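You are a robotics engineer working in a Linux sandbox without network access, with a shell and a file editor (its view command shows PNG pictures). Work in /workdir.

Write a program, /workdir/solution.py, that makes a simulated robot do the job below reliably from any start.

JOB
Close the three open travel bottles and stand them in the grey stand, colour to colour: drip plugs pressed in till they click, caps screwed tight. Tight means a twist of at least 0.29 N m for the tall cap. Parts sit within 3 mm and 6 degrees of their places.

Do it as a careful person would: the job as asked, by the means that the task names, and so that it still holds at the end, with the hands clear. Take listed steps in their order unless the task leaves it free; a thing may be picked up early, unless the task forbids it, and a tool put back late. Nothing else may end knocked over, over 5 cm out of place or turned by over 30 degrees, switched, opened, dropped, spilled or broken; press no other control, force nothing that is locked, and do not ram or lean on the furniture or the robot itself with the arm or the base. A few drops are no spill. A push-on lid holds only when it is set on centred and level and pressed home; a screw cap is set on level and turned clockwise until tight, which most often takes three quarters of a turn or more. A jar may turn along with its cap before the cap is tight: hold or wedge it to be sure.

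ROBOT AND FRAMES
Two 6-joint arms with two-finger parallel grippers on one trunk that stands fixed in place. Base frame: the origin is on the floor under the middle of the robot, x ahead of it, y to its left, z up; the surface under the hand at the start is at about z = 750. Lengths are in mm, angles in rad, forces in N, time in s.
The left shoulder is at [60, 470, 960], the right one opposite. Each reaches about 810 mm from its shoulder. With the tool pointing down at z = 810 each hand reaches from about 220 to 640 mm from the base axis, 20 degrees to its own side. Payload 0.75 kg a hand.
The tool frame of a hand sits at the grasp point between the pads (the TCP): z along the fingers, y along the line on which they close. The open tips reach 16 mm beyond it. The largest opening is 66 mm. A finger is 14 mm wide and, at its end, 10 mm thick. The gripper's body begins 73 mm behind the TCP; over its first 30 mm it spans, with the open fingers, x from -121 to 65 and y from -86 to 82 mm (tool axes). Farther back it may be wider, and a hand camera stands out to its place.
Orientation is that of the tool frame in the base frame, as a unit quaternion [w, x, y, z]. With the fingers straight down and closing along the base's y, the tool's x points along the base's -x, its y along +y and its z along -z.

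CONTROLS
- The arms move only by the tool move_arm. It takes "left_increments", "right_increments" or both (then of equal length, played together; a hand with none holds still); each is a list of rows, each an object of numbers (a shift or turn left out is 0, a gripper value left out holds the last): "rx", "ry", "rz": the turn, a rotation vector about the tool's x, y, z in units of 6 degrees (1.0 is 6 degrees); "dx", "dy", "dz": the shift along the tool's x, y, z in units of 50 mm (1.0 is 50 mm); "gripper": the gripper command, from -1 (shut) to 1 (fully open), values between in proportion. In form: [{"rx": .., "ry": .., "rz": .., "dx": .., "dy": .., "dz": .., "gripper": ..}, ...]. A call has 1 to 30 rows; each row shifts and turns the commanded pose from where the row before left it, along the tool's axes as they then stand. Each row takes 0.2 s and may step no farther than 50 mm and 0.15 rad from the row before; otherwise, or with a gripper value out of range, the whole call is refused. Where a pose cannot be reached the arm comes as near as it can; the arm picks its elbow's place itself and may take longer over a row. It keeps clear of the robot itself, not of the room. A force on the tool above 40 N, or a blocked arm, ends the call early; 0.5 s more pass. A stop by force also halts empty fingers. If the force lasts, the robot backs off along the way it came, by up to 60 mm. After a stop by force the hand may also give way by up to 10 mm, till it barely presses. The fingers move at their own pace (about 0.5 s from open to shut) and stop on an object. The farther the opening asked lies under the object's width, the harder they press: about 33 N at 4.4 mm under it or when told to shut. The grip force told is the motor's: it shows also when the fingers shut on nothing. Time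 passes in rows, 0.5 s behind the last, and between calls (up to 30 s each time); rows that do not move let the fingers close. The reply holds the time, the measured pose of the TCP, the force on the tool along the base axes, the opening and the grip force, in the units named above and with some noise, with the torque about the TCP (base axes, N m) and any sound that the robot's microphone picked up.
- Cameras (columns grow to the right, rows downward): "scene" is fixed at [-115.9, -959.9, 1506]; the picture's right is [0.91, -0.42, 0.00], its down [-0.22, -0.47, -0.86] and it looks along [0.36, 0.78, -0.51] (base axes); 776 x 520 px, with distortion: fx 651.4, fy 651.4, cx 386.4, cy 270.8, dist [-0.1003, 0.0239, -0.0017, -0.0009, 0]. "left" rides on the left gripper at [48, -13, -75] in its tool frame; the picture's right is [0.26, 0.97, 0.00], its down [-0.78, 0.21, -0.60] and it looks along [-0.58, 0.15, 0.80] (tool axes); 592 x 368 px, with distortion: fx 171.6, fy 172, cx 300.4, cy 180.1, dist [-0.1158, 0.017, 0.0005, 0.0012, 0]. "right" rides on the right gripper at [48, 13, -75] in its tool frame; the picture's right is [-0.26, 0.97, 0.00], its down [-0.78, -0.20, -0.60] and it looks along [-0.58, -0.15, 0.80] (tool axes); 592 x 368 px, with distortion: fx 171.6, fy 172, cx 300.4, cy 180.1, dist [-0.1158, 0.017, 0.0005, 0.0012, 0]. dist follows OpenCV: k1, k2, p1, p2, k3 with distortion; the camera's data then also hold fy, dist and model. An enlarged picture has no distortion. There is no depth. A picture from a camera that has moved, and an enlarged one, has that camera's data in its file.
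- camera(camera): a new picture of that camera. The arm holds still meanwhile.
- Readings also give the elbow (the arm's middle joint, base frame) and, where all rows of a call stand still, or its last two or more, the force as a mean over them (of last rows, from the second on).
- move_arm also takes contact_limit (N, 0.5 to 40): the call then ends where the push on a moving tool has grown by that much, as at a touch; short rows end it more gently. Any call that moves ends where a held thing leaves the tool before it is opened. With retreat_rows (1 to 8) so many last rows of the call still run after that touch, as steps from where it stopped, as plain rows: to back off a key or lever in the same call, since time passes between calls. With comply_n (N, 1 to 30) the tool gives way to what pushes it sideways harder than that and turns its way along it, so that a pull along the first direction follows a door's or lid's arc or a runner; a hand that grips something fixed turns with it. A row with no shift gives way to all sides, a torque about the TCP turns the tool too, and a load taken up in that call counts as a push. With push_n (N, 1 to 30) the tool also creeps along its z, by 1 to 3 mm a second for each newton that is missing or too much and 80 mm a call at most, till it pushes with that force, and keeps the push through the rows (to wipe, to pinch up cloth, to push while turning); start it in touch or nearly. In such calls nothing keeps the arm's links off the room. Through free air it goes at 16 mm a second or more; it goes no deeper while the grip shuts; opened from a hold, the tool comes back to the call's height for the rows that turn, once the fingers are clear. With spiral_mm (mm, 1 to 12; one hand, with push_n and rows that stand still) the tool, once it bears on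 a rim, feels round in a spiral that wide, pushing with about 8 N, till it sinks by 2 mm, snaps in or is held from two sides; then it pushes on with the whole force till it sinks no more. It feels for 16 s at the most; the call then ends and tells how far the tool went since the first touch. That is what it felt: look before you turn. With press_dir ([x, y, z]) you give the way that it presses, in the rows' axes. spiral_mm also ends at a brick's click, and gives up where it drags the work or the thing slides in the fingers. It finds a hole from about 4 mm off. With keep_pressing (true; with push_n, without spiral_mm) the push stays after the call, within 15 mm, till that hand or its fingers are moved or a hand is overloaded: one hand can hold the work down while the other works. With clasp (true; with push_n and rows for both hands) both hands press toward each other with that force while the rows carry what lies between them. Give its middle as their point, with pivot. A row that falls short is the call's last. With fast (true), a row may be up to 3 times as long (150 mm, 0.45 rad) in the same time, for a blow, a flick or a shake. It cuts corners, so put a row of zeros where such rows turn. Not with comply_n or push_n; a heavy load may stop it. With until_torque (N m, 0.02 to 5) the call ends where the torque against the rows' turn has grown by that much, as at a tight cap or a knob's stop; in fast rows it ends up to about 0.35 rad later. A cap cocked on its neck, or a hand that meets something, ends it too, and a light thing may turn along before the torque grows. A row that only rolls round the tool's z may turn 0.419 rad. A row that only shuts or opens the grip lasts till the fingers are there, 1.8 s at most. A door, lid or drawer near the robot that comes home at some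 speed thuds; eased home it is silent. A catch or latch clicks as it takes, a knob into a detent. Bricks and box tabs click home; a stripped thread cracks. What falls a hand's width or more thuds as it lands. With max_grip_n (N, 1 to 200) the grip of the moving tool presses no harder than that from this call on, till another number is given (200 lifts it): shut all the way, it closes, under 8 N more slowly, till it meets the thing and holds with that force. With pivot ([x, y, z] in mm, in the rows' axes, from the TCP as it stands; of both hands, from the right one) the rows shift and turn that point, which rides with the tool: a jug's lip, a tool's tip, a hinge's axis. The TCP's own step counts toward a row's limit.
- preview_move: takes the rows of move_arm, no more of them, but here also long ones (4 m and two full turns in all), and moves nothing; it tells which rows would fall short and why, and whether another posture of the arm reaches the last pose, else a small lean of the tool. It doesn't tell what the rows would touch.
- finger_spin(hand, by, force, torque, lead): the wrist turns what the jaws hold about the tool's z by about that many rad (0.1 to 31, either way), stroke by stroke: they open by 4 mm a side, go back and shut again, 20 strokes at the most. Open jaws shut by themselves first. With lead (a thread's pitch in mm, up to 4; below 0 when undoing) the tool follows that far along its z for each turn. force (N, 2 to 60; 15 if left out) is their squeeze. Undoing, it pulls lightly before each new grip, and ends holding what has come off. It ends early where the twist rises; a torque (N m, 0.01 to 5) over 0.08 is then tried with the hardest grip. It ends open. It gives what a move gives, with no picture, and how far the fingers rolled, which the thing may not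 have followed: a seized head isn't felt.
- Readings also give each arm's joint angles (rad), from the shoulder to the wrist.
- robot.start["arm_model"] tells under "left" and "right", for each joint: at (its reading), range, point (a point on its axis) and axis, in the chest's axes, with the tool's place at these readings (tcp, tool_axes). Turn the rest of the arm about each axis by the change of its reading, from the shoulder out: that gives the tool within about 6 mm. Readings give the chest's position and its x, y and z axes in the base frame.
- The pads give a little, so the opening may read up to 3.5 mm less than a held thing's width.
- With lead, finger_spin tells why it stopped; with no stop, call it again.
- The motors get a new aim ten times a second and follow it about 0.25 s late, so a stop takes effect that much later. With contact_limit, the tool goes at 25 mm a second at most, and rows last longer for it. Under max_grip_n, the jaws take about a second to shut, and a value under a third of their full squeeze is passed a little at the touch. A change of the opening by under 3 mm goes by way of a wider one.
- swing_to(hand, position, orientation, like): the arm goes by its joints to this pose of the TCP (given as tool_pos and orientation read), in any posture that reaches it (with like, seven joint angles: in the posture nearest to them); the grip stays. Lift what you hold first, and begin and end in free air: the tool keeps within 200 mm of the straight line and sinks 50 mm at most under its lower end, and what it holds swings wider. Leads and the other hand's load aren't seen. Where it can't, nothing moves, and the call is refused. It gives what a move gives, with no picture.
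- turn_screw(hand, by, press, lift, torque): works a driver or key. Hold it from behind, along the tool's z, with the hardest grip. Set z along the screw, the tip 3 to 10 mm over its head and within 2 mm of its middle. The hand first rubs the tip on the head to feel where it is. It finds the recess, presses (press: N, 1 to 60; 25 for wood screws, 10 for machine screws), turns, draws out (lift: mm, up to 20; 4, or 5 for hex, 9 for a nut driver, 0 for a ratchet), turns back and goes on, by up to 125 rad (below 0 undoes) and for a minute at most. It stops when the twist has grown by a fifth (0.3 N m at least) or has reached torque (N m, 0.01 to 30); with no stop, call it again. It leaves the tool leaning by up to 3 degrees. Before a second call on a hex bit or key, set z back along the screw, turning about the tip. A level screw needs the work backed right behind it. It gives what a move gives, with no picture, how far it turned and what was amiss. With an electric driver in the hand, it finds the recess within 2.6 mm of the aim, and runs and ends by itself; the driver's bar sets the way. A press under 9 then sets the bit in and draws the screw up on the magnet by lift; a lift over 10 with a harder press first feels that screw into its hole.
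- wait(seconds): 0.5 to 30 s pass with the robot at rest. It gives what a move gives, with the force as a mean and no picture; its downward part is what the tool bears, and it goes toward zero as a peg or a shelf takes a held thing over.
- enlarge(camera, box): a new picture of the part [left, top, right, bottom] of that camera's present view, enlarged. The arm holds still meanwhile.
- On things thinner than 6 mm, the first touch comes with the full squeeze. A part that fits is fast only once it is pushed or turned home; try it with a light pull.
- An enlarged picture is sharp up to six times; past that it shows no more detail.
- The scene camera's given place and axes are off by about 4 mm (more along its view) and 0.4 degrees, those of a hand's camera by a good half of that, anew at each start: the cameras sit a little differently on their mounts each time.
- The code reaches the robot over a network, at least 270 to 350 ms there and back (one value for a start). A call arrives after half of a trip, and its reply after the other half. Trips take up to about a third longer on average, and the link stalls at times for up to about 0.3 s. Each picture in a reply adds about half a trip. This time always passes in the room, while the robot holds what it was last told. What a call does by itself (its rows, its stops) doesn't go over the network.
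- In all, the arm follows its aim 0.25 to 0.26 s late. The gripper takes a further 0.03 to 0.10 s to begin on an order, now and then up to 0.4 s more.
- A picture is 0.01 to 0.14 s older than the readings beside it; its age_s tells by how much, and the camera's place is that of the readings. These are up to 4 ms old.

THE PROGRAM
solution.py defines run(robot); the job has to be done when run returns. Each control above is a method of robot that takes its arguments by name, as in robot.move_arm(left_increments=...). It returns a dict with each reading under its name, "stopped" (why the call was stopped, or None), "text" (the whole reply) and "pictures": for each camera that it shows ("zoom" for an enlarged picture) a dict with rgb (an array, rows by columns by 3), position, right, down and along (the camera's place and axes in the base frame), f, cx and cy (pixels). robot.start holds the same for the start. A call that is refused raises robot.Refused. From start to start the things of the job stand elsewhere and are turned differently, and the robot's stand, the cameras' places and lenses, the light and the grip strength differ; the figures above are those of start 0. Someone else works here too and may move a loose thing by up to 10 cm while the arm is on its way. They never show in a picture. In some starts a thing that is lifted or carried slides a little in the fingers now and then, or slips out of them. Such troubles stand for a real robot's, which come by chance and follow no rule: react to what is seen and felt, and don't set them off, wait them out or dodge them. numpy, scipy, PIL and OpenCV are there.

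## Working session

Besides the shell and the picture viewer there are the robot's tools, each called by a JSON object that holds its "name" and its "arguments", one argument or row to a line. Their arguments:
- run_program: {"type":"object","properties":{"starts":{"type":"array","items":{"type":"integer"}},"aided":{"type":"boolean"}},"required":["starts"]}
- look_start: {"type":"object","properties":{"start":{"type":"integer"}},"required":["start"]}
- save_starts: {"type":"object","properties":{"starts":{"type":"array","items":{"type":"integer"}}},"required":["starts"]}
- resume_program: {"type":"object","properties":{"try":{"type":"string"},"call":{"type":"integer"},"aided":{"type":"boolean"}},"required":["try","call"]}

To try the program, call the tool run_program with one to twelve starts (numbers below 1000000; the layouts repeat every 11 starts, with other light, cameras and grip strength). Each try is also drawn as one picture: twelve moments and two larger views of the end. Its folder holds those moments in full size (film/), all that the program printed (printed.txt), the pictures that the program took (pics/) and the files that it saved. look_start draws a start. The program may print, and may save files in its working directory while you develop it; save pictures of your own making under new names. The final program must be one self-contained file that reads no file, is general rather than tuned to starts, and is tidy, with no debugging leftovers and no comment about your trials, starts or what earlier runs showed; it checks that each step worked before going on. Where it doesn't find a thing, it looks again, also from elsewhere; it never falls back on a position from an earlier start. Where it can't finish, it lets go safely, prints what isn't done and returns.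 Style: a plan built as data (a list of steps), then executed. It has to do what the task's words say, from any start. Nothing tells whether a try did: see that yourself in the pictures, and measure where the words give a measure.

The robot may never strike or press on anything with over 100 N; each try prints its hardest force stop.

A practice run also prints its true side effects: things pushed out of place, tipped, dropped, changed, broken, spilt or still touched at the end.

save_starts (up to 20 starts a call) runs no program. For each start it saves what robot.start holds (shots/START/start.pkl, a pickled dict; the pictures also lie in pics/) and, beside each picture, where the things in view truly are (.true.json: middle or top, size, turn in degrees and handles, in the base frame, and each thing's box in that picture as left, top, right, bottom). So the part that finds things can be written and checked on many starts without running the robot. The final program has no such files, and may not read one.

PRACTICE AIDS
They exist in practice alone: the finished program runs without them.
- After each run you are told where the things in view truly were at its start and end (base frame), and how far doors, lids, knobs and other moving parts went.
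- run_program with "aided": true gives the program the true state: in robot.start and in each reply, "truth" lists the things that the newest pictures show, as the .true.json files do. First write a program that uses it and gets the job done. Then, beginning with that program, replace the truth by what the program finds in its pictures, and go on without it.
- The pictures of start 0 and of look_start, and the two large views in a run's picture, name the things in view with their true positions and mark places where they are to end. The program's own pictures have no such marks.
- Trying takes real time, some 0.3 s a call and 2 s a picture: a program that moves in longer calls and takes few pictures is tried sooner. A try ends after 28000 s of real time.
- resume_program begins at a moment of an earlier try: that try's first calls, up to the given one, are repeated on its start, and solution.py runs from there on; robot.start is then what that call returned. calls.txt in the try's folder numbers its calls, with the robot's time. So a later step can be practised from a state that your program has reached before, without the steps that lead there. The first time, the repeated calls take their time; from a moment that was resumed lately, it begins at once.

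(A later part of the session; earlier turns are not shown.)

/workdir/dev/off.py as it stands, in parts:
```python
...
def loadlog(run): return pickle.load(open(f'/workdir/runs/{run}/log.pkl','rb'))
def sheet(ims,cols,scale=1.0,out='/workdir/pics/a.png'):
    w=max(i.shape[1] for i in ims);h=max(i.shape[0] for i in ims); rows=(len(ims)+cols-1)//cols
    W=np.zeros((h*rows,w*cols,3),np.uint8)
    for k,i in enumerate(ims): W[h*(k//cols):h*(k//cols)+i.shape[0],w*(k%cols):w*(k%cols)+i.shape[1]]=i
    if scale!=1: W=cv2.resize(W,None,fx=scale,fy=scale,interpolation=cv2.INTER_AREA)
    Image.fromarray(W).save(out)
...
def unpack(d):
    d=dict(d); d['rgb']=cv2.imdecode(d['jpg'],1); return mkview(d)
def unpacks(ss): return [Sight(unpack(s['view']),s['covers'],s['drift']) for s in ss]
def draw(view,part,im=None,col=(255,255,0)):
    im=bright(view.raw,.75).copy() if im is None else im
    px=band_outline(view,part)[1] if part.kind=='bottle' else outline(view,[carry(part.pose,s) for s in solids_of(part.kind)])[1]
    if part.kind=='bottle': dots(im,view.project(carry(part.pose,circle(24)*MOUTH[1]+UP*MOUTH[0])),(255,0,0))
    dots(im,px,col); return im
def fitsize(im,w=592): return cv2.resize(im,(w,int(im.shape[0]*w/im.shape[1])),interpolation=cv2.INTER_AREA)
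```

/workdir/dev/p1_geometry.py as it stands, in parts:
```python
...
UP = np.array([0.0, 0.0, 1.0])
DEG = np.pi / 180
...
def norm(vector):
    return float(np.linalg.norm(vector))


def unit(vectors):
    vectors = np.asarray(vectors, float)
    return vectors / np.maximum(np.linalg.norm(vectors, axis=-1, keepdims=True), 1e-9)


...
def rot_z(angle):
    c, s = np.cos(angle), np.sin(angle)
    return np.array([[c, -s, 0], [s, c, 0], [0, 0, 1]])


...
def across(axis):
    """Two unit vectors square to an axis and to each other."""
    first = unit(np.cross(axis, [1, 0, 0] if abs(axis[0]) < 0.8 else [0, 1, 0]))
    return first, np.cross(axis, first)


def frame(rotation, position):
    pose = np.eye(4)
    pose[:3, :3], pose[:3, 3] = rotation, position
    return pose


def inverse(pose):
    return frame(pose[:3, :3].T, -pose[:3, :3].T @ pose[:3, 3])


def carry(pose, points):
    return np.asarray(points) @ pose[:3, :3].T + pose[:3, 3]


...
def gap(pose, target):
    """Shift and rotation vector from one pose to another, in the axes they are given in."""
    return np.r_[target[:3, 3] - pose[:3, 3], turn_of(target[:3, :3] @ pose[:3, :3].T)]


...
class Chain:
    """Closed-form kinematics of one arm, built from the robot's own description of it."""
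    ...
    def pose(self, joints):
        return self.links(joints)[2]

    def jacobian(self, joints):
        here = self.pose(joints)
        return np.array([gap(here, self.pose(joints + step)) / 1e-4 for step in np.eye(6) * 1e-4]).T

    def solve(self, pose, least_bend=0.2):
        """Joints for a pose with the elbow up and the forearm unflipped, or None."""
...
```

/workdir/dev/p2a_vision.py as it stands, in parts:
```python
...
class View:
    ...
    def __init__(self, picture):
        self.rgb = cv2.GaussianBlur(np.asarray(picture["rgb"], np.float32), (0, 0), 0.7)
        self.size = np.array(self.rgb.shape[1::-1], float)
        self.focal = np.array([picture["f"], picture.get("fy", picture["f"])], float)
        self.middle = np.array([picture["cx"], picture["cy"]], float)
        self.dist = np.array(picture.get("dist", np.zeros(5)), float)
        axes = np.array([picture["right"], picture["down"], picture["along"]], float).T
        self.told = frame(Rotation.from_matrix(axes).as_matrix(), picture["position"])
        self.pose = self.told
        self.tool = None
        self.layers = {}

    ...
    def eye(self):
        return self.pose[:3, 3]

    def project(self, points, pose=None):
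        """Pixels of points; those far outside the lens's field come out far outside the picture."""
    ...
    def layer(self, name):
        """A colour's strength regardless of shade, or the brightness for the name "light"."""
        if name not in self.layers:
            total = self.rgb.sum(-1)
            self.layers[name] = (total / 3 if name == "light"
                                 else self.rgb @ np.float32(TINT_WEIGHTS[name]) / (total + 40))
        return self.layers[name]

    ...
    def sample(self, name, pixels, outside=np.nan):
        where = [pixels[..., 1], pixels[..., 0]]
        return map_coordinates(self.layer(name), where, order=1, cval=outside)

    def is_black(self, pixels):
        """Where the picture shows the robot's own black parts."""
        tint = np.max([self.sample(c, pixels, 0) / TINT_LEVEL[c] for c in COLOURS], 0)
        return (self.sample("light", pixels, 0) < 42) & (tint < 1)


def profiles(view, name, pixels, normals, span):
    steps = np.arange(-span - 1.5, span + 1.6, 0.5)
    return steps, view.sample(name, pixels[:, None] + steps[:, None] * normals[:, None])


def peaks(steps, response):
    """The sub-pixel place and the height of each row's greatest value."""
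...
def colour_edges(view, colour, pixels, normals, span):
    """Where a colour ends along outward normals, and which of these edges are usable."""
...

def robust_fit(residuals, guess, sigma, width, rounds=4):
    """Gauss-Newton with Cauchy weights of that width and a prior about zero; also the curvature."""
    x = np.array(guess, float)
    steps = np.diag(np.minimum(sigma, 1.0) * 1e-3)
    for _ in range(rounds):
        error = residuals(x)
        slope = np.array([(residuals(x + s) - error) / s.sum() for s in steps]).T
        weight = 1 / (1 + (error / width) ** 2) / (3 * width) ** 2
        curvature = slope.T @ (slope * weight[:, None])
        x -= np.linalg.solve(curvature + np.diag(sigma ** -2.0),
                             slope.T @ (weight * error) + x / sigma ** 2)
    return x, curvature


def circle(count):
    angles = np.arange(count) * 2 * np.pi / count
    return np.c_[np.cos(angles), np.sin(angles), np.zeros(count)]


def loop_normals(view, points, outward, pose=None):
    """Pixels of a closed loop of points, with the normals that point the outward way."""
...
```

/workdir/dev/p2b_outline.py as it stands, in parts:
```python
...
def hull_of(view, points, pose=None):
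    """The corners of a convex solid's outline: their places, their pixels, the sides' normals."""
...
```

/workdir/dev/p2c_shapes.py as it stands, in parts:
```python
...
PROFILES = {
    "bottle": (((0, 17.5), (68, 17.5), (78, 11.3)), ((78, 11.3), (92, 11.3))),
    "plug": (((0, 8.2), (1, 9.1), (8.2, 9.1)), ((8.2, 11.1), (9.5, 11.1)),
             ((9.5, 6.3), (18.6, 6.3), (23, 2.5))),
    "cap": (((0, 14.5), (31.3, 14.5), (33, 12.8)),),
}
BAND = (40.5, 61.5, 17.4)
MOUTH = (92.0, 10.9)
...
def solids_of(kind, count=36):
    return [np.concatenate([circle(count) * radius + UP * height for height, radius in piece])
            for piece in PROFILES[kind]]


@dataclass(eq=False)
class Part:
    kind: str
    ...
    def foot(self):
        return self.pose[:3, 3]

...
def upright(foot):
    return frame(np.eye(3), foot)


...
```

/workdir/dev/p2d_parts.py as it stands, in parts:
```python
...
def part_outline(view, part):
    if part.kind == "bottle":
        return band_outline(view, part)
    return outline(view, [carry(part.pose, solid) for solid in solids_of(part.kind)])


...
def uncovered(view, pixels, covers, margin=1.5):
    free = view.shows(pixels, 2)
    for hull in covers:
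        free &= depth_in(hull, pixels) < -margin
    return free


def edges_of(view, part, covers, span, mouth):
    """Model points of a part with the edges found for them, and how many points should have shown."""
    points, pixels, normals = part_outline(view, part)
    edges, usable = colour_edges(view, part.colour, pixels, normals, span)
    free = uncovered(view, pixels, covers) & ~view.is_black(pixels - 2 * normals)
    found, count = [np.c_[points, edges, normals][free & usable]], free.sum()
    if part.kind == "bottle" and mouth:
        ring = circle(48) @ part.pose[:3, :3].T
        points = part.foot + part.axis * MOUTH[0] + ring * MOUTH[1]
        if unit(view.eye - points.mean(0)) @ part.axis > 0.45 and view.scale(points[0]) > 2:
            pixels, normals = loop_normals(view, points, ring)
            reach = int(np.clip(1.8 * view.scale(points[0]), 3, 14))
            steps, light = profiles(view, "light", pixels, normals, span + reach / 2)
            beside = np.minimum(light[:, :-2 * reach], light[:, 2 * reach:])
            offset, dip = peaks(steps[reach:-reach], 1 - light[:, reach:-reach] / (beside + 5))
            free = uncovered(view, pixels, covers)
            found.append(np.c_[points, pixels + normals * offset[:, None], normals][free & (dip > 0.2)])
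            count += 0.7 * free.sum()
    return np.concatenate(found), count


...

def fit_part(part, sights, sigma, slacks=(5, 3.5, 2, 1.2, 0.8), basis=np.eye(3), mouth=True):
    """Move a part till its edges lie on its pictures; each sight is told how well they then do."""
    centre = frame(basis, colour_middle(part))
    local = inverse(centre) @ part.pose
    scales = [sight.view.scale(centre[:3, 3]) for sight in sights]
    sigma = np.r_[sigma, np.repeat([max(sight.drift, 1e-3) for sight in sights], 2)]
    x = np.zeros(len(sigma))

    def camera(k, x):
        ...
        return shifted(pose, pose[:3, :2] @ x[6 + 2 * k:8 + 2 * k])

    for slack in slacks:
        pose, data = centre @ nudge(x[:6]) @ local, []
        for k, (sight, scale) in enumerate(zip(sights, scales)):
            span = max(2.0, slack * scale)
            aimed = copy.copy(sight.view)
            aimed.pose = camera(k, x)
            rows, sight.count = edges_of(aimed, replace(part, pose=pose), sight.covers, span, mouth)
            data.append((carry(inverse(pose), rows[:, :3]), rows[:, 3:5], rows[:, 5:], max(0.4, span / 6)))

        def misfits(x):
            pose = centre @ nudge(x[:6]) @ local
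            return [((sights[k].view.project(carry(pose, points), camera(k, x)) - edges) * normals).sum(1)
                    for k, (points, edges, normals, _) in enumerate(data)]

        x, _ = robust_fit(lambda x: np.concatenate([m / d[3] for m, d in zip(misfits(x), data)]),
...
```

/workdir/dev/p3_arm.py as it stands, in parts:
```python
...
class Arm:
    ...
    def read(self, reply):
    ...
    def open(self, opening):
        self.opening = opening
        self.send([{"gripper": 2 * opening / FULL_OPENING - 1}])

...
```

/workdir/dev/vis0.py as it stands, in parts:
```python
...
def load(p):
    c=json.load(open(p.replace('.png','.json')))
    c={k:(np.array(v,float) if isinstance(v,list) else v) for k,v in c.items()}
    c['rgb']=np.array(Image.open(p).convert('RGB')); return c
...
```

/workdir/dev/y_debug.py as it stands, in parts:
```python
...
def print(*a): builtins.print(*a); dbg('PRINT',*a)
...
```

```bash
cd /workdir/dev; cat > e2.py <<'EOF'
from off import *
L=loadlog('012_start1')
np.set_printoptions(precision=1,suppress=True,linewidth=220,formatter={'float':lambda x:f'{x:5.1f}'})
a0=L[0][2]
for t,tm,aim,j,F,raw in L:
    print(f'{t:6s}{tm:6.1f} aim',((aim-a0)*1000)[[0,1,2,4]],'j-aim',(j-aim)*1000,'F',F)
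EOF
python3 e2.py
```

```text
swing    6.0 aim [  0.0   0.0   0.0   0.0] j-aim [  0.7   7.5  15.8  -1.4   8.0  -0.8] F [ -3.3  -2.9  -1.5]
hold     7.0 aim [  0.0   0.0   0.0   0.0] j-aim [  0.5  10.4  12.7  -1.4   8.3  -0.8] F [ -1.8  -3.1  -0.5]
hold     8.0 aim [  0.0   0.0   0.0   0.0] j-aim [  0.5  10.1  12.1  -1.4   8.2  -0.8] F [ -2.6  -2.5   0.1]
hold     9.0 aim [  0.0   0.0   0.0   0.0] j-aim [  0.5  10.1  11.9  -1.6   7.8  -0.8] F [ -1.3  -3.3  -0.1]
hold    10.1 aim [  0.0   0.0   0.0   0.0] j-aim [  0.5  10.7  10.8  -1.6   8.2  -0.8] F [ -2.6  -2.5  -0.9]
hold    11.1 aim [  0.0   0.0   0.0   0.0] j-aim [  0.5  10.7  10.5  -1.6   8.1  -0.8] F [ -1.9  -1.8   0.0]
wait    15.0 aim [  0.0   0.0   0.0   0.0] j-aim [  0.6  11.4   9.2  -1.8   8.1  -0.8] F [ -1.9  -1.8   0.5]
wait    18.8 aim [  0.0   0.0   0.0   0.0] j-aim [  0.5  12.1   8.3  -1.8   8.0  -0.8] F [ -1.0  -2.3  -0.8]
j0+     19.8 aim [  1.2   0.0   0.0   0.0] j-aim [ -0.7  12.3   8.1  -1.8   7.8  -0.8] F [ -1.2  -2.2   0.1]
j0+     20.8 aim [  2.4   0.0   0.0   0.0] j-aim [ -1.9  12.3   8.1  -1.8   7.8  -0.8] F [ -1.1  -1.9   0.8]
j0+     21.8 aim [  3.6   0.0   0.0   0.0] j-aim [ -3.0  12.3   8.0  -1.8   7.7  -0.8] F [ -1.1  -2.3  -0.4]
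j0+     22.8 aim [  4.8   0.0   0.0   0.0] j-aim [ -4.3  12.9   7.0  -1.8   8.3   1.3] F [ -1.3  -2.7   0.4]
j0+     23.9 aim [  6.0   0.0   0.0   0.0] j-aim [ -5.4  13.1   7.2   2.0   6.3   1.0] F [ -0.2  -0.3   0.9]
j0+     24.9 aim [  7.2   0.0   0.0   0.0] j-aim [ -6.3  13.1   7.2   2.3   6.2   1.1] F [ -0.6  -0.7   1.1]
j0+     25.9 aim [  8.4   0.0   0.0   0.0] j-aim [ -7.6  13.2   7.1   3.0   6.1   1.0] F [ -0.5  -0.8   0.5]
j0+     26.9 aim [  9.6   0.0   0.0   0.0] j-aim [ -8.5  13.2   7.0   2.8   6.0   0.3] F [ -0.4  -1.9   0.7]
j0+     28.0 aim [ 10.8   0.0   0.0   0.0] j-aim [ -7.3  13.2   7.3   3.1   6.1   0.9] F [ -0.3   0.5   0.8]
j0+     29.0 aim [ 12.0   0.0   0.0   0.0] j-aim [ -7.7  13.4   7.3   2.7   4.0   1.2] F [ -1.2  -0.7   0.7]
j0+     30.2 aim [ 13.2   0.0   0.0   0.0] j-aim [ -6.1  13.3   7.1   1.9   4.0   0.8] F [  0.9   0.1   0.8]
j0+     31.2 aim [ 14.4   0.0   0.0   0.0] j-aim [ -5.0  13.6   6.9  -2.9   4.1   0.7] F [ -0.8  -0.4   0.3]
j0-     32.3 aim [ 13.2   0.0   0.0   0.0] j-aim [ -2.8  13.6   6.9  -3.3   4.1   0.5] F [ -0.5  -0.7   0.2]
j0-     33.3 aim [ 12.0   0.0   0.0   0.0] j-aim [ -1.6  13.6   6.9  -3.3   4.1   0.5] F [ -1.6  -1.3  -0.1]
j0-     34.4 aim [ 10.8   0.0   0.0   0.0] j-aim [ -0.4  13.7   7.2  -3.3   4.1   0.5] F [  0.7  -0.4   0.3]
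j0-     35.4 aim [  9.6   0.0   0.0   0.0] j-aim [  1.2  14.0   6.9  -1.3   2.8   1.0] F [  0.1   1.1   1.5]
j0-     36.4 aim [  8.4   0.0   0.0   0.0] j-aim [  2.1  14.0   7.1   0.1   2.8   0.7] F [  0.4   0.8   1.2]
j0-     37.4 aim [  7.2   0.0   0.0   0.0] j-aim [  3.4  14.3   7.0  -0.0   2.8   1.4] F [ -0.6   0.2   0.9]
j0-     38.5 aim [  6.0   0.0   0.0   0.0] j-aim [  4.5  13.8   8.3   0.4   0.6  -0.8] F [  1.2   2.3  -0.1]
j0-     39.5 aim [  4.8   0.0   0.0   0.0] j-aim [  3.9  13.8   8.5   1.9   0.7  -2.2] F [  0.2   0.9   0.4]
j0-     40.5 aim [  3.6   0.0   0.0   0.0] j-aim [  5.0  13.8   8.6   1.8   5.6  -2.2] F [ -2.5  -1.2   0.0]
j0-     41.5 aim [  2.4   0.0   0.0   0.0] j-aim [  6.0  13.9   8.5   1.7   5.5  -2.2] F [ -1.8  -2.0   0.4]
j0-     42.5 aim [  1.2   0.0   0.0   0.0] j-aim [  6.2  14.2   7.2   1.5   6.6  -2.3] F [ -1.7  -2.1  -0.6]
j0-     43.5 aim [  0.0   0.0   0.0   0.0] j-aim [  5.3  14.1   7.2   1.3   6.3  -2.4] F [ -2.4  -1.8  -0.6]
j0-     44.6 aim [ -1.2   0.0   0.0   0.0] j-aim [  4.3  14.1   7.0   1.3   6.2  -2.3] F [ -2.4  -3.0  -0.1]
j0-     45.6 aim [ -2.4   0.0   0.0   0.0] j-aim [  5.0  14.2   6.9   1.7   6.1  -2.4] F [ -1.4   0.2  -0.6]
j0-     46.6 aim [ -3.6   0.0   0.0   0.0] j-aim [  4.7  14.1   6.8  -0.0   1.3  -2.1] F [  0.3   0.4   0.2]
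j0-     47.6 aim [ -4.8   0.0   0.0   0.0] j-aim [  5.0  14.5   7.2  -0.3   4.1  -2.3] F [  0.1  -0.1   0.2]
z-      48.7 aim [ -4.8   1.1   3.4  -4.5] j-aim [  4.8  13.4   3.7  -0.4   8.7  -2.4] F [ -1.1  -0.7   0.7]
z-      49.7 aim [ -4.8   2.3   6.8  -9.1] j-aim [  4.7  12.5   0.4  -0.3   8.2  -2.4] F [  0.4   0.6   0.9]
z-      50.7 aim [ -4.8   3.4  10.2 -13.6] j-aim [  5.1  11.3  -1.4  -2.1   8.9  -2.3] F [  0.5   0.7   1.9]
z-      51.8 aim [ -4.8   4.6  13.5 -18.1] j-aim [  5.0   9.9   0.1  -1.8   8.3  -1.7] F [  0.7   1.0   1.7]
z-      52.8 aim [ -4.8   5.8  16.8 -22.7] j-aim [  4.8   9.5  -3.5  -1.6  10.3  -1.9] F [  0.5  -0.3   1.8]
z-      53.8 aim [ -4.8   7.1  20.1 -27.2] j-aim [  4.7   8.8   0.8  -1.9   7.4  -1.7] F [  0.5  -0.2   1.2]
z-      54.8 aim [ -4.8   8.3  23.3 -31.7] j-aim [  4.8  10.2  -1.5  -1.6   7.0  -1.9] F [ -0.6   0.4   1.4]
z-      55.8 aim [ -4.8   9.6  26.5 -36.2] j-aim [  4.1   9.6  -3.7  -1.3   9.7  -2.1] F [  0.9   0.1   2.3]
z-      56.9 aim [ -4.8  10.9  29.7 -40.6] j-aim [  3.9  10.1  -3.4  -1.4   9.2  -2.2] F [  0.3   0.4   1.6]
z-      57.9 aim [ -4.8  12.2  32.9 -45.1] j-aim [  3.6   9.7  -2.5  -1.5   8.5  -2.2] F [  0.6   0.4   2.8]
z-      58.9 aim [ -4.8  13.6  36.0 -49.6] j-aim [  3.7   9.6  -4.6  -1.4  10.6  -2.2] F [  0.0   0.1   2.2]
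z-      59.9 aim [ -4.8  14.9  39.1 -54.1] j-aim [  3.5  10.0  -4.5  -1.5  10.2  -2.2] F [  1.0   0.0   1.0]
z-      60.9 aim [ -4.8  16.3  42.2 -58.5] j-aim [  3.7  10.5  -3.5  -1.6   8.8  -1.4] F [ -0.2   0.6   1.9]
z-      61.9 aim [ -4.8  17.7  45.3 -63.0] j-aim [  3.4   8.8  -0.1  -1.8   9.6  -0.9] F [  0.4   0.2   1.2]
wait    65.7 aim [ -4.8  17.7  45.3 -63.0] j-aim [  3.0  10.0   0.1  -1.8   9.6  -0.9] F [  0.2   1.6   0.9]
z+      66.8 aim [ -4.8  16.3  42.2 -58.5] j-aim [  2.8  11.3   4.1  -1.7   5.4  -1.0] F [ -2.7  -1.4  -0.1]
z+      67.9 aim [ -4.8  14.9  39.1 -54.1] j-aim [  3.0  13.4   6.9  -1.8   4.0  -0.9] F [ -1.9  -2.5   0.0]
z+      69.0 aim [ -4.8  13.6  36.0 -49.6] j-aim [  2.9  14.9   9.7  -1.8   3.5  -0.7] F [ -1.2  -2.0  -0.5]
z+      70.0 aim [ -4.8  12.2  32.9 -45.1] j-aim [  2.7  15.8  12.5  -1.7   1.8  -0.8] F [ -0.9  -1.7  -1.3]
z+      71.0 aim [ -4.8  10.9  29.7 -40.6] j-aim [  3.1  16.8  15.0  -1.9   3.0  -1.2] F [ -2.3  -2.6  -0.2]
z+      72.0 aim [ -4.8   9.6  26.5 -36.2] j-aim [  2.8  17.9  15.2  -2.2   2.7  -1.2] F [ -1.9  -2.0  -1.5]
z+      73.0 aim [ -4.8   8.3  23.3 -31.7] j-aim [  2.8  19.4  15.2  -2.0   3.0  -1.2] F [ -1.4  -1.0  -1.1]
z+      74.0 aim [ -4.8   7.1  20.1 -27.2] j-aim [  2.5  21.2  12.9  -1.6   5.2  -1.4] F [ -2.4  -0.4  -1.4]
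z+      75.1 aim [ -4.8   5.8  16.8 -22.7] j-aim [  2.3  21.9  14.7  -1.5   2.9  -1.4] F [ -1.6   0.0  -2.2]
z+      76.2 aim [ -4.8   4.6  13.5 -18.1] j-aim [  2.2  23.3  10.8  -1.7   4.9  -1.5] F [ -0.7  -0.7  -1.9]
cyc1    77.8 aim [ -4.8  -9.5 -33.3  42.8] j-aim [  2.0  32.8  15.6  -0.2   1.7  -1.5] F [  0.0   0.0  -2.6]
cyc-1   79.4 aim [ -4.8   4.6  13.5 -18.1] j-aim [  1.9  16.3  -1.2  -1.3   9.6  -0.6] F [  1.9   1.7  -0.1]
cyc1    81.1 aim [ -4.8  -9.5 -33.3  42.8] j-aim [  1.7  30.5  14.1  -0.2   3.3  -1.1] F [  0.3   0.7  -2.0]
cyc-1   82.7 aim [ -4.8   4.6  13.5 -18.1] j-aim [  1.7  15.9  -1.3  -1.7   8.2  -1.1] F [  1.4   1.6   1.1]
cyc1    84.3 aim [ -4.8  -9.5 -33.3  42.8] j-aim [  1.4  30.8  12.2  -0.1   3.0  -1.1] F [ -0.3   1.0  -1.9]
cyc-1   86.0 aim [ -4.8   4.6  13.5 -18.1] j-aim [  1.8  15.2  -1.0  -1.6  10.0  -1.1] F [  2.6   1.7   1.0]
cyc1    88.8 aim [ -4.8  -9.5 -33.3  42.8] j-aim [  1.1  29.6  12.2  -0.2   3.3  -1.2] F [ -0.5   0.1  -2.3]
cyc-1   91.7 aim [ -4.8   4.6  13.5 -18.1] j-aim [  1.7  15.2   0.1  -1.9   7.8  -1.1] F [  0.3   1.4   2.1]
cyc1    94.6 aim [ -4.8  -9.5 -33.3  42.8] j-aim [  0.9  29.2   9.8  -0.4   4.5  -1.3] F [ -0.4  -0.5  -2.1]
cyc-1   97.4 aim [ -4.8   4.6  13.5 -18.1] j-aim [  1.3  14.4   1.4  -1.7   6.8  -0.7] F [  1.5   0.9   1.4]
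cyc1   100.2 aim [ -4.8  -9.5 -33.3  42.8] j-aim [  1.3  28.7  13.5  -1.6   3.1  -1.0] F [ -0.1  -0.6  -2.0]
cyc-1  103.1 aim [ -4.8   4.6  13.5 -18.1] j-aim [  1.2  13.3  -0.9  -1.8   8.4  -0.7] F [  0.6   1.3   1.0]
wait   106.9 aim [ -4.8   4.6  13.5 -18.1] j-aim [  0.9  14.1  -0.1  -1.9   8.3  -0.8] F [  0.9   1.4   0.8]
```

```bash
cd /workdir/dev; cat > e2.py <<'EOF'
from off import *
L=loadlog('012_start1')
st=pickle.load(open(glob.glob('/workdir/shots/1/start.pkl')[0],'rb'))
chest = frame(np.array(st["chest axes"]).T, st["chest position"]); C=Chain(st['arm_model']['right'],chest)
np.set_printoptions(precision=1,suppress=True,linewidth=220,formatter={'float':lambda x:f'{x:5.1f}'})
R=rot_z(L[0][2][0]*C.sign)
print(L[0][2], (R.T@C.jacobian(L[0][2])[:3]).round())
for t,tm,aim,j,F,raw in L[8:]:
    g=gap(C.pose(aim),C.pose(j)); print(f'{t:6s}',R.T@g[:3],R.T@g[3:]*1000,(raw-j)*1000)
EOF
python3 e2.py
```

```text
[  0.8   0.3   1.5   0.0   1.1  -0.0] [[ -0.0  10.0 -257.0  -0.0 -191.0   0.0]
 [500.0   0.0  -0.0 174.0  -0.0   0.0]
 [  0.0 -500.0 -350.0   0.0 -57.0   0.0]]
j0+    [ -3.5  -0.7  -9.3] [ -2.0  28.2   0.5] [  0.0   1.1   0.5  -0.2   0.0  -0.4]
j0+    [ -3.5  -1.3  -9.3] [ -2.0  28.2  -0.7] [  0.0   1.1   0.5  -0.2   0.0  -0.4]
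j0+    [ -3.5  -1.8  -9.3] [ -2.0  28.0  -1.8] [ -0.1   1.0   0.6  -0.2   0.1  -0.4]
j0+    [ -3.3  -2.5  -9.3] [ -1.5  28.1  -5.2] [  0.1   0.5  -0.4  -0.2  -0.4  -0.5]
j0+    [ -3.0  -2.4  -9.4] [  2.1  26.6  -6.8] [ -0.0   0.3  -0.7  -0.0  -0.5  -0.2]
j0+    [ -3.0  -2.8  -9.4] [  2.4  26.5  -7.9] [  0.7   0.3  -0.7  -0.3  -0.4  -0.3]
j0+    [ -2.9  -3.3  -9.3] [  3.1  26.4  -9.2] [  0.7   0.2  -0.6  -0.0  -0.3  -0.2]
j0+    [ -2.9  -3.8  -9.3] [  2.6  26.2  -9.4] [  0.5   0.1  -0.5   0.2  -0.2   0.4]
j0+    [ -3.0  -3.1  -9.4] [  3.1  26.6  -8.9] [  0.0   0.2  -0.8  -0.1  -0.3  -0.2]
j0+    [ -2.6  -3.4  -9.4] [  2.8  24.7  -9.4] [  1.2  -0.0  -0.7   0.3  -0.2  -0.4]
j0+    [ -2.5  -2.7  -9.3] [  1.8  24.5  -7.3] [  0.4   0.1  -0.6   0.1  -0.2  -0.0]
j0+    [ -2.5  -3.0  -9.4] [ -2.9  24.5  -5.0] [ -0.9   0.8  -0.3  -0.1  -0.2   0.1]
j0-    [ -2.5  -2.0  -9.4] [ -3.4  24.5  -2.5] [  0.2   0.8  -0.3   0.3  -0.2   0.3]
j0-    [ -2.5  -1.4  -9.4] [ -3.4  24.5  -1.3] [  0.2   0.8  -0.3   0.3  -0.2   0.3]
j0-    [ -2.6  -0.8  -9.6] [ -3.4  25.0  -0.1] [  0.2   0.6  -0.6   0.3  -0.3   0.3]
j0-    [ -2.3   0.3  -9.5] [ -1.2  23.6   0.6] [ -0.2   0.4  -0.4  -0.7   0.1  -0.2]
j0-    [ -2.3   1.1  -9.6] [  0.0  23.9   1.4] [  0.0   0.3  -0.6  -0.1   0.0   0.1]
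j0-    [ -2.3   1.7  -9.7] [  0.1  24.1   2.0] [ -0.0   0.1  -0.5   0.0   0.0  -0.6]
j0-    [ -2.2   2.3  -9.8] [ -0.0  22.7   5.1] [  0.1   0.6   0.2  -0.4   0.2  -0.4]
j0-    [ -2.3   2.3  -9.9] [  1.1  23.0   5.6] [ -0.1   0.6   0.0   0.1   0.1  -0.0]
j0-    [ -3.3   2.8 -10.1] [  0.9  28.0   6.7] [ -0.0   0.6  -0.0   0.2   0.2  -0.0]
j0-    [ -3.2   3.3 -10.1] [  0.9  27.9   7.8] [  0.1   0.5   0.1   0.3   0.3   0.0]
j0-    [ -3.1   3.3  -9.9] [  0.7  27.9   8.1] [  0.2   0.2  -0.6   0.5  -0.8   0.1]
j0-    [ -3.0   2.9  -9.9] [  0.5  27.5   7.3] [  0.2   0.3  -0.6   0.7  -0.4   0.1]
j0-    [ -2.9   2.4  -9.8] [  0.7  27.3   6.1] [  0.5   0.3  -0.4   0.7  -0.4   0.0]
j0-    [ -2.9   2.8  -9.8] [  1.0  27.2   6.9] [ -1.0   0.2  -0.3   0.3  -0.3   0.2]
j0-    [ -2.0   2.3  -9.5] [ -0.6  22.2   6.7] [  0.5   0.3  -0.3   0.0  -0.4  -0.1]
j0-    [ -2.6   2.5  -9.9] [ -0.9  25.7   7.3] [  0.3  -0.1  -0.6   0.3  -0.3   0.1]
z-     [ -2.6   2.3  -8.4] [ -1.0  25.8   7.2] [  0.6  -0.1  -0.6   0.4  -0.3   0.1]
z-     [ -1.6   2.3  -6.8] [ -0.9  21.0   7.1] [  0.6  -0.4  -0.7   0.3  -0.3   0.2]
z-     [ -1.3   2.2  -5.7] [ -2.7  18.9   7.8] [  0.2  -0.4  -0.2   0.1   0.5   0.1]
z-     [ -1.6   2.2  -5.4] [ -2.2  18.3   7.0] [  0.4  -0.1  -1.0  -0.2  -0.4  -0.6]
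z-     [ -1.0   2.1  -4.1] [ -2.0  16.4   7.0] [  0.6   1.0  -0.8  -0.4  -0.8  -0.3]
z-     [ -1.7   2.0  -5.1] [ -2.3  17.1   6.8] [  0.6   0.5  -0.4  -0.1  -0.5  -0.5]
z-     [ -1.0   2.1  -5.0] [ -2.0  15.7   7.0] [  0.6  -0.1   0.7  -0.4   0.5  -0.3]
z-     [ -0.9   1.8  -4.1] [ -1.8  15.6   6.4] [ -0.7   1.1  -0.3  -0.7  -0.8  -0.1]
z-     [ -0.9   1.7  -4.4] [ -1.9  15.9   6.3] [ -0.5   0.4  -0.8  -0.6  -0.7  -0.1]
z-     [ -1.0   1.6  -4.4] [ -2.0  15.6   6.2] [ -0.3  -0.5  -0.8  -0.5  -0.5  -0.0]
z-     [ -0.9   1.6  -3.8] [ -2.0  15.6   6.2] [ -0.4   0.2   0.1  -0.6  -0.1  -0.0]
z-     [ -0.8   1.5  -4.0] [ -2.0  15.7   6.1] [ -0.2   0.4  -0.1  -0.5  -0.3   0.0]
z-     [ -0.8   1.6  -4.5] [ -1.9  15.8   5.5] [ -0.4   0.6  -0.2  -0.4  -0.4   0.2]
z-     [ -1.9   1.4  -4.9] [ -1.9  18.3   4.7] [ -0.0   0.9   0.3  -0.2   0.2  -0.4]
wait   [ -2.0   1.2  -5.6] [ -1.9  19.8   4.4] [  0.4   0.6   0.2  -0.2   0.1  -0.3]
z+     [ -2.3   1.1  -7.3] [ -1.8  20.8   4.2] [  0.6   0.8   0.2  -0.3  -0.1  -0.2]
z+     [ -2.8   1.2  -9.2] [ -1.9  24.2   4.4] [  0.3   0.1  -0.5  -0.2  -0.1  -0.3]
z+     [ -3.5   1.2 -10.9] [ -1.8  28.1   4.1] [  0.4  -0.1  -0.2  -0.2  -0.1  -0.5]
z+     [ -4.0   1.1 -12.3] [ -1.7  30.2   3.9] [  0.7   0.3   0.1  -0.3   0.1  -0.4]
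z+     [ -4.9   1.2 -13.7] [ -2.0  34.9   4.7] [  0.3   0.6   0.8  -0.1   0.5  -0.0]
z+     [ -4.8   1.0 -14.3] [ -2.3  35.8   4.6] [  0.5   0.8  -0.2   0.2  -0.7   0.0]
z+     [ -4.9   1.1 -15.0] [ -2.2  37.6   4.5] [  0.6   0.6  -0.0   0.0  -0.5   0.0]
z+     [ -4.6   1.0 -15.2] [ -1.8  39.2   4.3] [ -1.2   0.1  -0.4  -0.4  -0.2   0.2]
z+     [ -4.7   0.9 -16.1] [ -1.7  39.6   4.0] [ -0.9   0.6   0.0  -0.5  -0.4   0.2]
z+     [ -3.9   0.8 -15.6] [ -2.0  39.0   4.0] [ -0.8   0.4   0.3  -0.3   0.1   0.2]
cyc1   [ -3.9   1.0 -21.8] [ -0.4  50.2   3.5] [ -0.7   0.0   0.2   0.2   0.3   0.3]
cyc-1  [ -1.6   0.7  -8.3] [ -1.4  24.8   2.8] [ -0.6   0.5   0.2  -0.7   0.3  -0.7]
cyc1   [ -3.8   0.8 -20.3] [ -0.3  47.9   2.8] [ -0.4   0.3  -0.3   0.2  -0.2  -0.1]
cyc-1  [ -1.2   0.6  -7.9] [ -1.8  22.8   3.2] [ -0.4   0.8   0.3  -0.3  -0.2  -0.1]
cyc1   [ -3.2   0.7 -19.7] [ -0.2  46.0   2.6] [ -0.1   0.0  -0.3   0.1   0.0  -0.1]
cyc-1  [ -1.7   0.6  -7.8] [ -1.8  24.2   3.2] [ -0.5   0.6  -0.0  -0.4  -0.0  -0.2]
cyc1   [ -3.3   0.5 -19.2] [ -0.3  45.1   2.3] [  0.2   0.2  -0.3   0.2  -0.3  -0.0]
cyc-1  [ -1.5   0.5  -8.1] [ -2.0  23.1   3.2] [ -0.3   0.5  -0.0  -0.1   0.2  -0.1]
cyc1   [ -2.9   0.4 -18.2] [ -0.6  43.5   2.2] [  0.4   0.6   1.0   0.4   0.6   0.0]
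cyc-1  [ -1.7   0.4  -8.0] [ -1.8  22.6   2.4] [  0.0   1.4   0.6  -0.3   0.2  -0.5]
cyc1   [ -3.6   0.4 -19.1] [ -1.6  45.3   2.6] [  0.0   1.1   0.4  -0.4  -0.1  -0.2]
cyc-1  [ -1.4   0.3  -6.8] [ -1.9  20.8   2.3] [  0.1   0.4  -0.1  -0.2  -0.4  -0.5]
wait   [ -1.6   0.1  -7.5] [ -2.0  22.4   2.1] [  0.5   1.7   0.1  -0.1  -0.4  -0.4]
```

```bash
cd /workdir/dev; cat > e1.py <<'EOF'
from off import *
ims=[]
for run in ('011_start0','011_start1','011_start5'):
    A=loadlog(run)
    L=[e for e in A if e['tag']=='load' and e['seen'][0]=='plug']
    M=[e for e in A if e['tag']=='fit' and e['seen'] and e['seen'][0]=='plug' and e['seen'][2][2,3]>800]
    B=[e for e in A if e['tag']=='fit' and e['seen'] and e['seen'][0]=='bottle' and e['seen'][2][2,3]>759 and e['width']<14]
    print(run,len(L),len(M),len(B))
    for e in L[:1]+L[-1:]+M[1:2]+B[:1]:
        v=unpack(e['sight']['view']); p=Part(*e['seen'])
        im=draw(v,p); cv2.putText(im,f"{run[-1]} {v.d['call']} {e['share']:.2f}",(5,20),0,.6,(255,255,255),2)
        ims.append(fitsize(im,480))
sheet(ims,4)
EOF
python3 e1.py
```

```text
011_start0 3 33 3
011_start1 4 14 2
011_start5 4 3 3
```

View /workdir/pics/a.png

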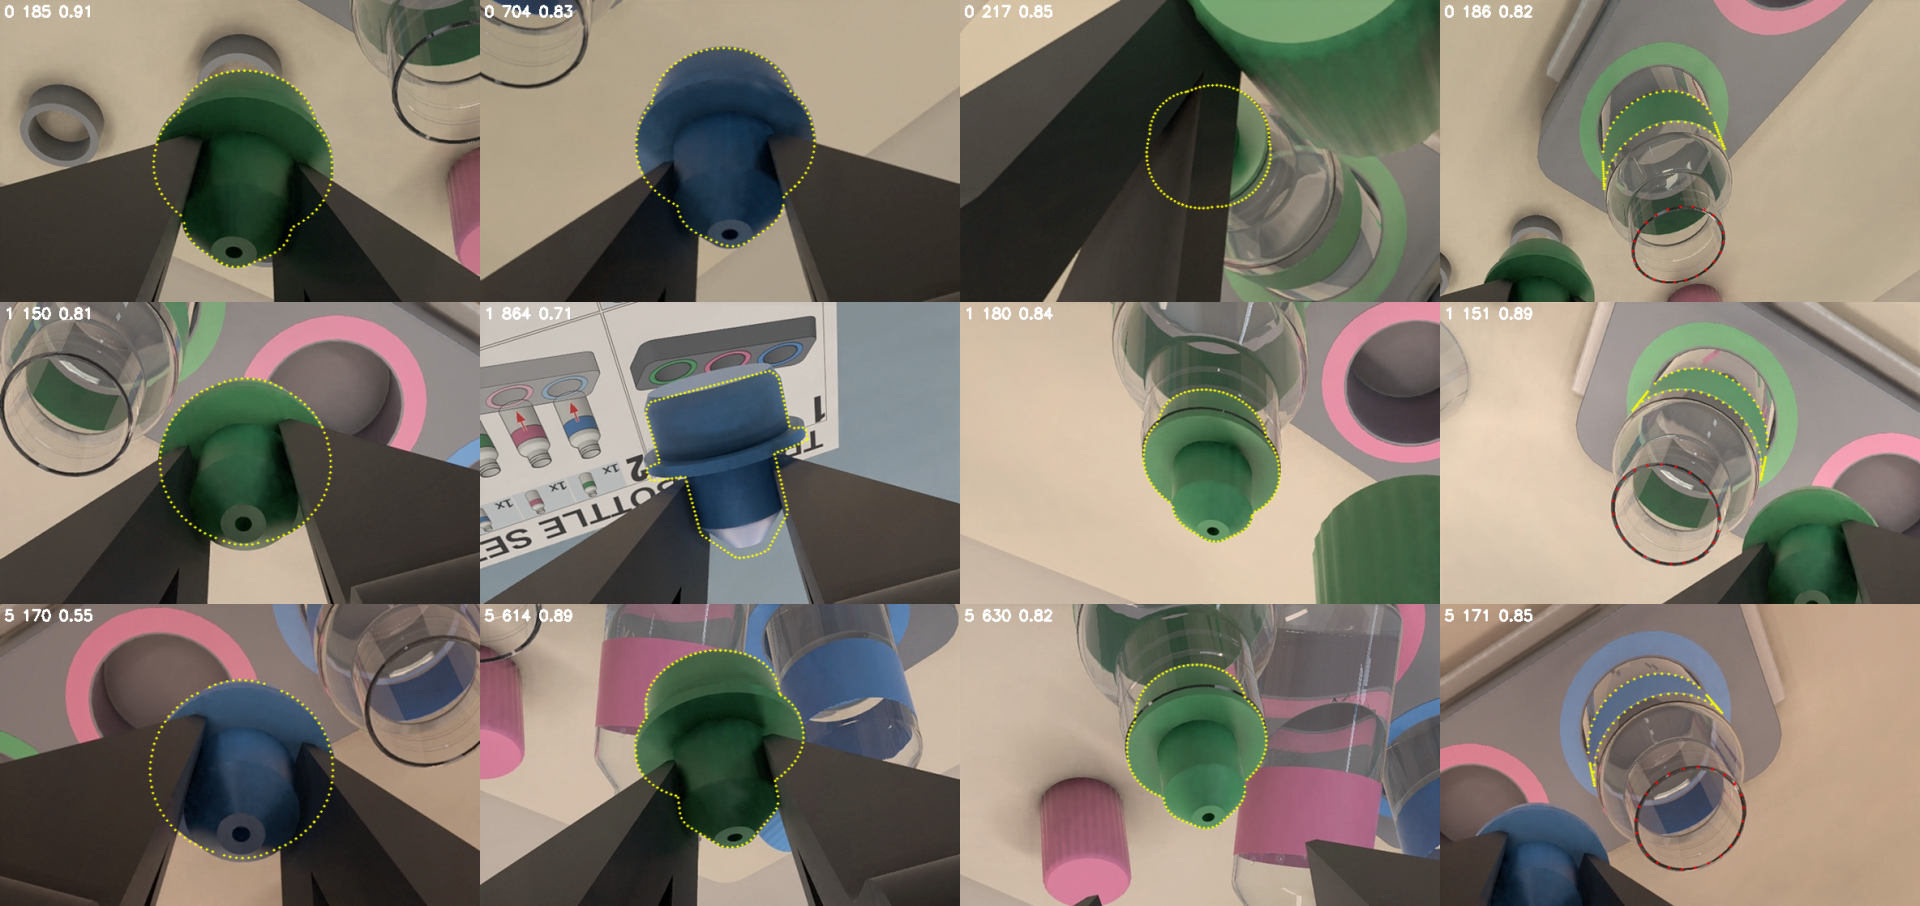

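```bash
cd /workdir/dev; cp p*.py old/; python3 - <<'EOF'
import re
s=open('p2a_vision.py').read()
s=s.replace('''def robust_fit(''','''def sharp_edges(view, pixels, normals, span):
    """Where the picture changes most along the normals, and whether that stands out."""
    steps = np.arange(-span - 1.5, span + 1.6, 0.5)
    places = pixels[:, None] + steps[:, None] * normals[:, None]
    values = np.stack([view.sample(channel, places) for channel in range(3)], -1)
    change = np.linalg.norm(values[:, 4:] - values[:, :-4], axis=-1)
    offset, step = peaks(steps[2:-2], change / np.sqrt(values[:, 2:-2].mean(-1) + 20))
    return pixels + normals * offset[:, None], (step > 0.7) & (abs(offset) < span)


def robust_fit(''')
s=s.replace('''        """A colour's strength regardless of shade, or the brightness for the name "light"."""
        if name not in self.layers:''','''        """A channel by its number, a colour's strength regardless of shade, or the "light"."""
        if name not in self.layers:''')
s=s.replace("self.layers = {}","self.layers = {channel: self.rgb[..., channel] for channel in range(3)}")
open('p2a_vision.py','w').write(s)
s=open('p2d_parts.py').read()
a=s.index('def edges_of'); b=s.index('@dataclass(eq=False)\nclass Sight')
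s=s[:a]+'''def rim_outline(view, part):
    """The edges of the flat faces that look toward the camera, where the part does not hide them."""
    ring, rows = circle(48) @ part.pose[:3, :3].T, [np.zeros((0, 7))]
    hulls = [hull_of(view, carry(part.pose, solid)) for solid in solids_of(part.kind)]
    for piece, height, radius in RIMS[part.kind]:
        middle = part.foot + part.axis * height
        if unit(view.eye - middle) @ part.axis > 0.15:
            points = (middle + ring * radius)[::1 if radius > 5 else 3]
            pixels, normals = loop_normals(view, points, points - middle)
            rows.append(np.c_[points, pixels, normals][uncovered(view, pixels, hulls[piece + 1:])])
    return np.split(np.concatenate(rows), [3, 5], 1)


def mouth_edges(view, bottle, covers, span):
    """The dark line of a bottle's mouth, if the picture looks into it."""
    ring = circle(48) @ bottle.pose[:3, :3].T
    points = bottle.foot + bottle.axis * MOUTH[0] + ring * MOUTH[1]
    if unit(view.eye - points.mean(0)) @ bottle.axis < 0.45 or view.scale(points[0]) < 2:
        return np.zeros((0, 7)), 0
    pixels, normals = loop_normals(view, points, ring)
    reach = int(np.clip(1.8 * view.scale(points[0]), 3, 14))
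    steps, light = profiles(view, "light", pixels, normals, span + reach / 2)
    beside = np.minimum(light[:, :-2 * reach], light[:, 2 * reach:])
    offset, dip = peaks(steps[reach:-reach], 1 - light[:, reach:-reach] / (beside + 5))
    free = uncovered(view, pixels, covers)
    return np.c_[points, pixels + normals * offset[:, None], normals][free & (dip > 0.2)], 0.7 * free.sum()


def edges_of(view, part, covers, span, closed):
    """Model points of a part with the edges found for them, and how many points should have shown.

    Colour fades where a face is seen at a grazing angle, so close pictures go by any sharp edge too.
    """
    points, pixels, normals = part_outline(view, part)
    edges, usable = colour_edges(view, part.colour, pixels, normals, span)
    free = uncovered(view, pixels, covers) & ~view.is_black(pixels - 2 * normals)
    if part.kind == "plug" and closed:
        free &= (points - part.foot) @ part.axis > SEAT_DEPTH["plug"] - 0.1
    scale, found = view.scale(part.middle), []
    if scale > 3:
        sharp, clear = sharp_edges(view, edges, normals, 1.5)
        edges[clear] = sharp[clear]
        if span < 2.5 * scale:
            edges[~usable], usable[~usable] = sharp_edges(view, pixels[~usable], normals[~usable], span)
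        rim, places, outward = rim_outline(view, part)
        sharp, clear = sharp_edges(view, places, outward, span)
        plain = uncovered(view, places, covers)
        found.append((np.c_[rim, sharp, outward][plain & clear], 0.8 * plain.sum()))
    if part.kind == "bottle" and not closed:
        found.append(mouth_edges(view, part, covers, span))
    rows, counts = zip((np.c_[points, edges, normals][free & usable], free.sum()), *found)
    return np.concatenate(rows), sum(counts)


'''+s[b:]
s=s.replace("basis=np.eye(3), mouth=True)","basis=np.eye(3), closed=False)").replace("sight.covers, span, mouth)","sight.covers, span, closed)")
open('p2d_parts.py','w').write(s)
s=open('p2c_shapes.py').read()
s=s.replace('BAND = (40.5','''RIMS = {"bottle": (), "plug": ((1, 9.5, 11.1), (2, 23, 2.5)), "cap": ((0, 33, 12.8),)}
SEAT_DEPTH = {"bottle": 20.0, "plug": 8.2, "cap": 11.0}
BAND = (40.5''')
open('p2c_shapes.py','w').write(s)
EOF
cat > e4.py <<'EOF'
from off import *
def samples(runs=('011_start0','011_start1','011_start5'),kinds=('plug','cap')):
    out=[]
    for run in runs:
        for e in loadlog(run):
            if e['tag'] in('fit','load') and e['seen'] and e['seen'][0] in kinds and e['truth']:
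                seen=Part(*e['seen']); err=e['mid']-e['truth']['centre']
                if norm(err)>9: continue
                e['true']=seen.middle-err; e['run']=run; out.append(e)
    return out
def refit(e,start='seen'):
    s=unpacks([e['sight']])[0]; p=Part(*e[start]); 
    if e['tag']=='load':
        if p.tilt>6*DEG and e['truth']['tilt']<3: p=Part(p.kind,p.colour,upright(e['true']-UP*p.length/2))
        f=fit_part(p,[s],[2.5,1,2.5,0.03,0.08,0.03],basis=s.view.tool[:3,:3])
    else: f=fit_part(p,[s],[4,4,3,.05,.05,.15],closed=p.foot[2]>800)
    return f,s
if __name__=='__main__':
    R={}
    for e in samples():
        f,s=refit(e); old=Part(*e['seen']); d=unit(f.middle-s.view.eye)
        key=(f.kind,e['tag'],'high' if f.foot[2]>800 else 'low')
        R.setdefault(key,[]).append([e['share'],s.share,(old.middle-e['true'])@d,(f.middle-e['true'])@d,norm(np.cross(old.middle-e['true'],d)),norm(np.cross(f.middle-e['true'],d)),abs(old.tilt/DEG-e['truth']['tilt']),abs(f.tilt/DEG-e['truth']['tilt']),norm(f.middle-s.view.eye),s.view.scale(f.middle)])
    for k,v in sorted(R.items()):
        v=np.array(v); print(k,len(v),'\n  med',np.median(v,0),'\n  std',v.std(0),'min share',v[:,1].min().round(2))
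EOF
time python3 e4.py
```

```text
('cap', 'fit', 'high') 35 
  med [  0.8    0.97   0.41  -0.47   0.52   0.52   0.6    1.44 139.43   6.33] 
  std [ 0.08  0.07  0.71  0.7   0.21  0.22  0.27  0.34 15.24  0.51] min share 0.74
('cap', 'fit', 'low') 49 
  med [  0.76   0.94   0.46   0.19   0.7    0.65   0.82   1.25 134.19   5.78] 
  std [ 0.13  0.07  0.48  0.59  0.33  0.32  0.48  0.41 22.96  0.54] min share 0.77
('cap', 'load', 'high') 55 
  med [ 0.6   0.95  1.1  -0.23  1.    0.67  5.7   0.41 95.41  7.21] 
  std [ 0.13  0.05  0.98  0.75  2.06  0.3  15.09  0.73  4.24  0.44] min share 0.77
('cap', 'load', 'low') 3 
  med [  0.7    1.     0.8    0.19   0.83   0.75   2.06   1.07 100.78   7.03] 
  std [0.15 0.06 0.42 0.47 0.35 0.12 8.4  0.54 3.26 0.44] min share 0.86
('plug', 'fit', 'high') 50 
  med [  0.88   0.95  -0.42  -1.57   0.51   0.56   0.32   0.34 141.78   7.4 ] 
  std [0.11 0.07 0.65 0.82 0.48 0.53 0.17 0.64 6.79 0.41] min share 0.76
('plug', 'fit', 'low') 29 
  med [  0.93   1.    -0.05  -0.42   0.68   0.65   0.39   0.36 125.     8.03] 
  std [ 0.13  0.03  0.44  0.42  0.38  0.39  0.87  0.3  12.45  0.97] min share 0.89
('plug', 'load', 'high') 10 
  med [  0.88   0.94   0.08  -0.16   0.69   0.66   2.28   0.78 101.3   10.08] 
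  std [0.13 0.07 0.89 0.84 0.27 0.29 1.44 1.61 3.   0.36] min share 0.71
('plug', 'load', 'low') 1 
  med [  1.     1.    -0.2   -0.87   1.17   1.17   0.08   0.27 103.8    9.75] 
  std [0. 0. 0. 0. 0. 0. 0. 0. 0. 0.] min share 1.0
real	0m27.039s
user	0m26.310s
sys	0m0.379s
```

```bash
cd /workdir/dev; grep -h -A6 -E '"(drip plug|tall cap|blue-banded bottle)"' ../shots/1/pics/*scene*.true.json | tr -d ' \n' | cut -c1-600; echo; cat > e5.py <<'EOF'
from e4 import *
import e4,off
kind=sys.argv[1]
V=[v for piece in PROFILES[kind] for v in piece]; segs=[]; k=0
for piece in PROFILES[kind]:
    segs+=[(k+i,k+i+1) for i in range(len(piece)-1)]; k+=len(piece)
V=np.array(V,float); n=len(V); H=np.zeros((2*n,2*n)); g=np.zeros(2*n); allr=[]
for e in samples(kinds=(kind,)):
    f,s=refit(e); v=s.view; sc=v.scale(f.middle)
    if s.share<.8: continue
    rows,_=edges_of(v,f,s.covers,max(2,.6*sc),f.foot[2]>800 and e['tag']=='fit')
    P,E,N=rows[:,:3],rows[:,3:5],rows[:,5:]; loc=carry(inverse(f.pose),P); hr=np.c_[loc[:,2],np.hypot(*loc[:,:2].T)]
    r0=((v.project(P)-E)*N).sum(1)/sc
    def d(move): return ((v.project(P+move*1e-2)-v.project(P))*N).sum(1)/sc/1e-2
    A=np.array([d(x) for x in np.eye(3)]+[d(np.cross(x,P-f.middle)) for x in across(f.axis)]).T
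    W=np.zeros((len(P),n)); best=np.full(len(P),9e9)
    for a,b in segs:
        t=np.clip((hr-V[a])@(V[b]-V[a])/((V[b]-V[a])**2).sum(),0,1); dist=np.linalg.norm(hr-V[a]-t[:,None]*(V[b]-V[a]),axis=1); m=dist<best
        W[m]=0; W[m,a]=1-t[m]; W[m,b]=t[m]; best=np.minimum(best,dist)
    B=np.c_[W*d(f.axis)[:,None],W*d(unit(loc*[1,1,0])@f.pose[:3,:3].T)[:,None]]
    w=1/(1+(r0/.15)**2)/.3**2; allr+=list(r0)
    Haa=A.T@(A*w[:,None])+np.diag([1/.8**2]*3+[1/.015**2]*2); ga=A.T@(w*r0)+np.r_[(f.middle-e['true'])/.8**2,0,0]
    if e['truth']['tilt']==0: ga[3:]+=np.array(across(f.axis))@np.cross(UP,f.axis)/.015**2
    Hab=A.T@(B*w[:,None]); K=np.linalg.solve(Haa,np.c_[Hab,ga])
    H+=B.T@(B*w[:,None])-Hab.T@K[:,:-1]; g+=B.T@(w*r0)-Hab.T@K[:,-1]
x=-np.linalg.solve(H+np.eye(2*n)/.5**2,g); sd=np.sqrt(np.diag(np.linalg.inv(H+np.eye(2*n)/.5**2)))
print('rms',np.median(np.abs(allr)))
for i in range(n): print(V[i],'->',V[i]+[x[i],x[n+i]],'sd',sd[[i,n+i]])
EOF
python3 e5.py cap; python3 e5.py plug
```

```text
{"time_s":0.0,"things":[{"name":"blue-bandedbottle","centre":[399.0,142.0,796.0],"size":[35.0,35.0,92.0],"yaw":174.0,"tilt":0,"foot_top_z":[750.0,842.0],"box":[354,162,375,216]},{"name":"pink-bandedbottle","centre":[437.0,-260.0,802.0],"size":[35.0,35.0,92.0],"yaw":-65.0,"tilt":0,"foot_top_z":[756.0,848.0],"box":[449,335,481,397]},{"name":"green-bandedbottle","centre":[546.0,-169.0,802.0],"size":[35.0,35.0,92.0],"yaw":-29.0,"tilt":0,"foot_top_z":[756.0,848.0],"box":[501,270,532,329]},{"name":"dripplug","centre":[447.0,-360.0,759.0],"size":[22.0,22.0,23.0],"yaw":-141.0,"tilt":117,"foot_top_z":[

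rms 0.07521269445586622
[ 0.  14.5] -> [-0.01 14.48] sd [0.09 0.01]
[31.3 14.5] -> [31.21 14.47] sd [0.08 0.01]
[33.  12.8] -> [32.78 13.1 ] sd [0.08 0.02]
rms 0.05424599388831915
[0.  8.2] -> [0.02 8.38] sd [0.14 0.12]
[1.  9.1] -> [1.1  9.14] sd [0.14 0.04]
[8.2 9.1] -> [8.2  9.35] sd [0.5  0.13]
[ 8.2 11.1] -> [ 7.94 11.13] sd [0.13 0.02]
[ 9.5 11.1] -> [ 9.43 11.22] sd [0.11 0.01]
[9.5 6.3] -> [9.5 6.4] sd [0.5  0.09]
[18.6  6.3] -> [18.49  6.47] sd [0.12 0.03]
[23.   2.5] -> [23.02  2.58] sd [0.11 0.01]
```

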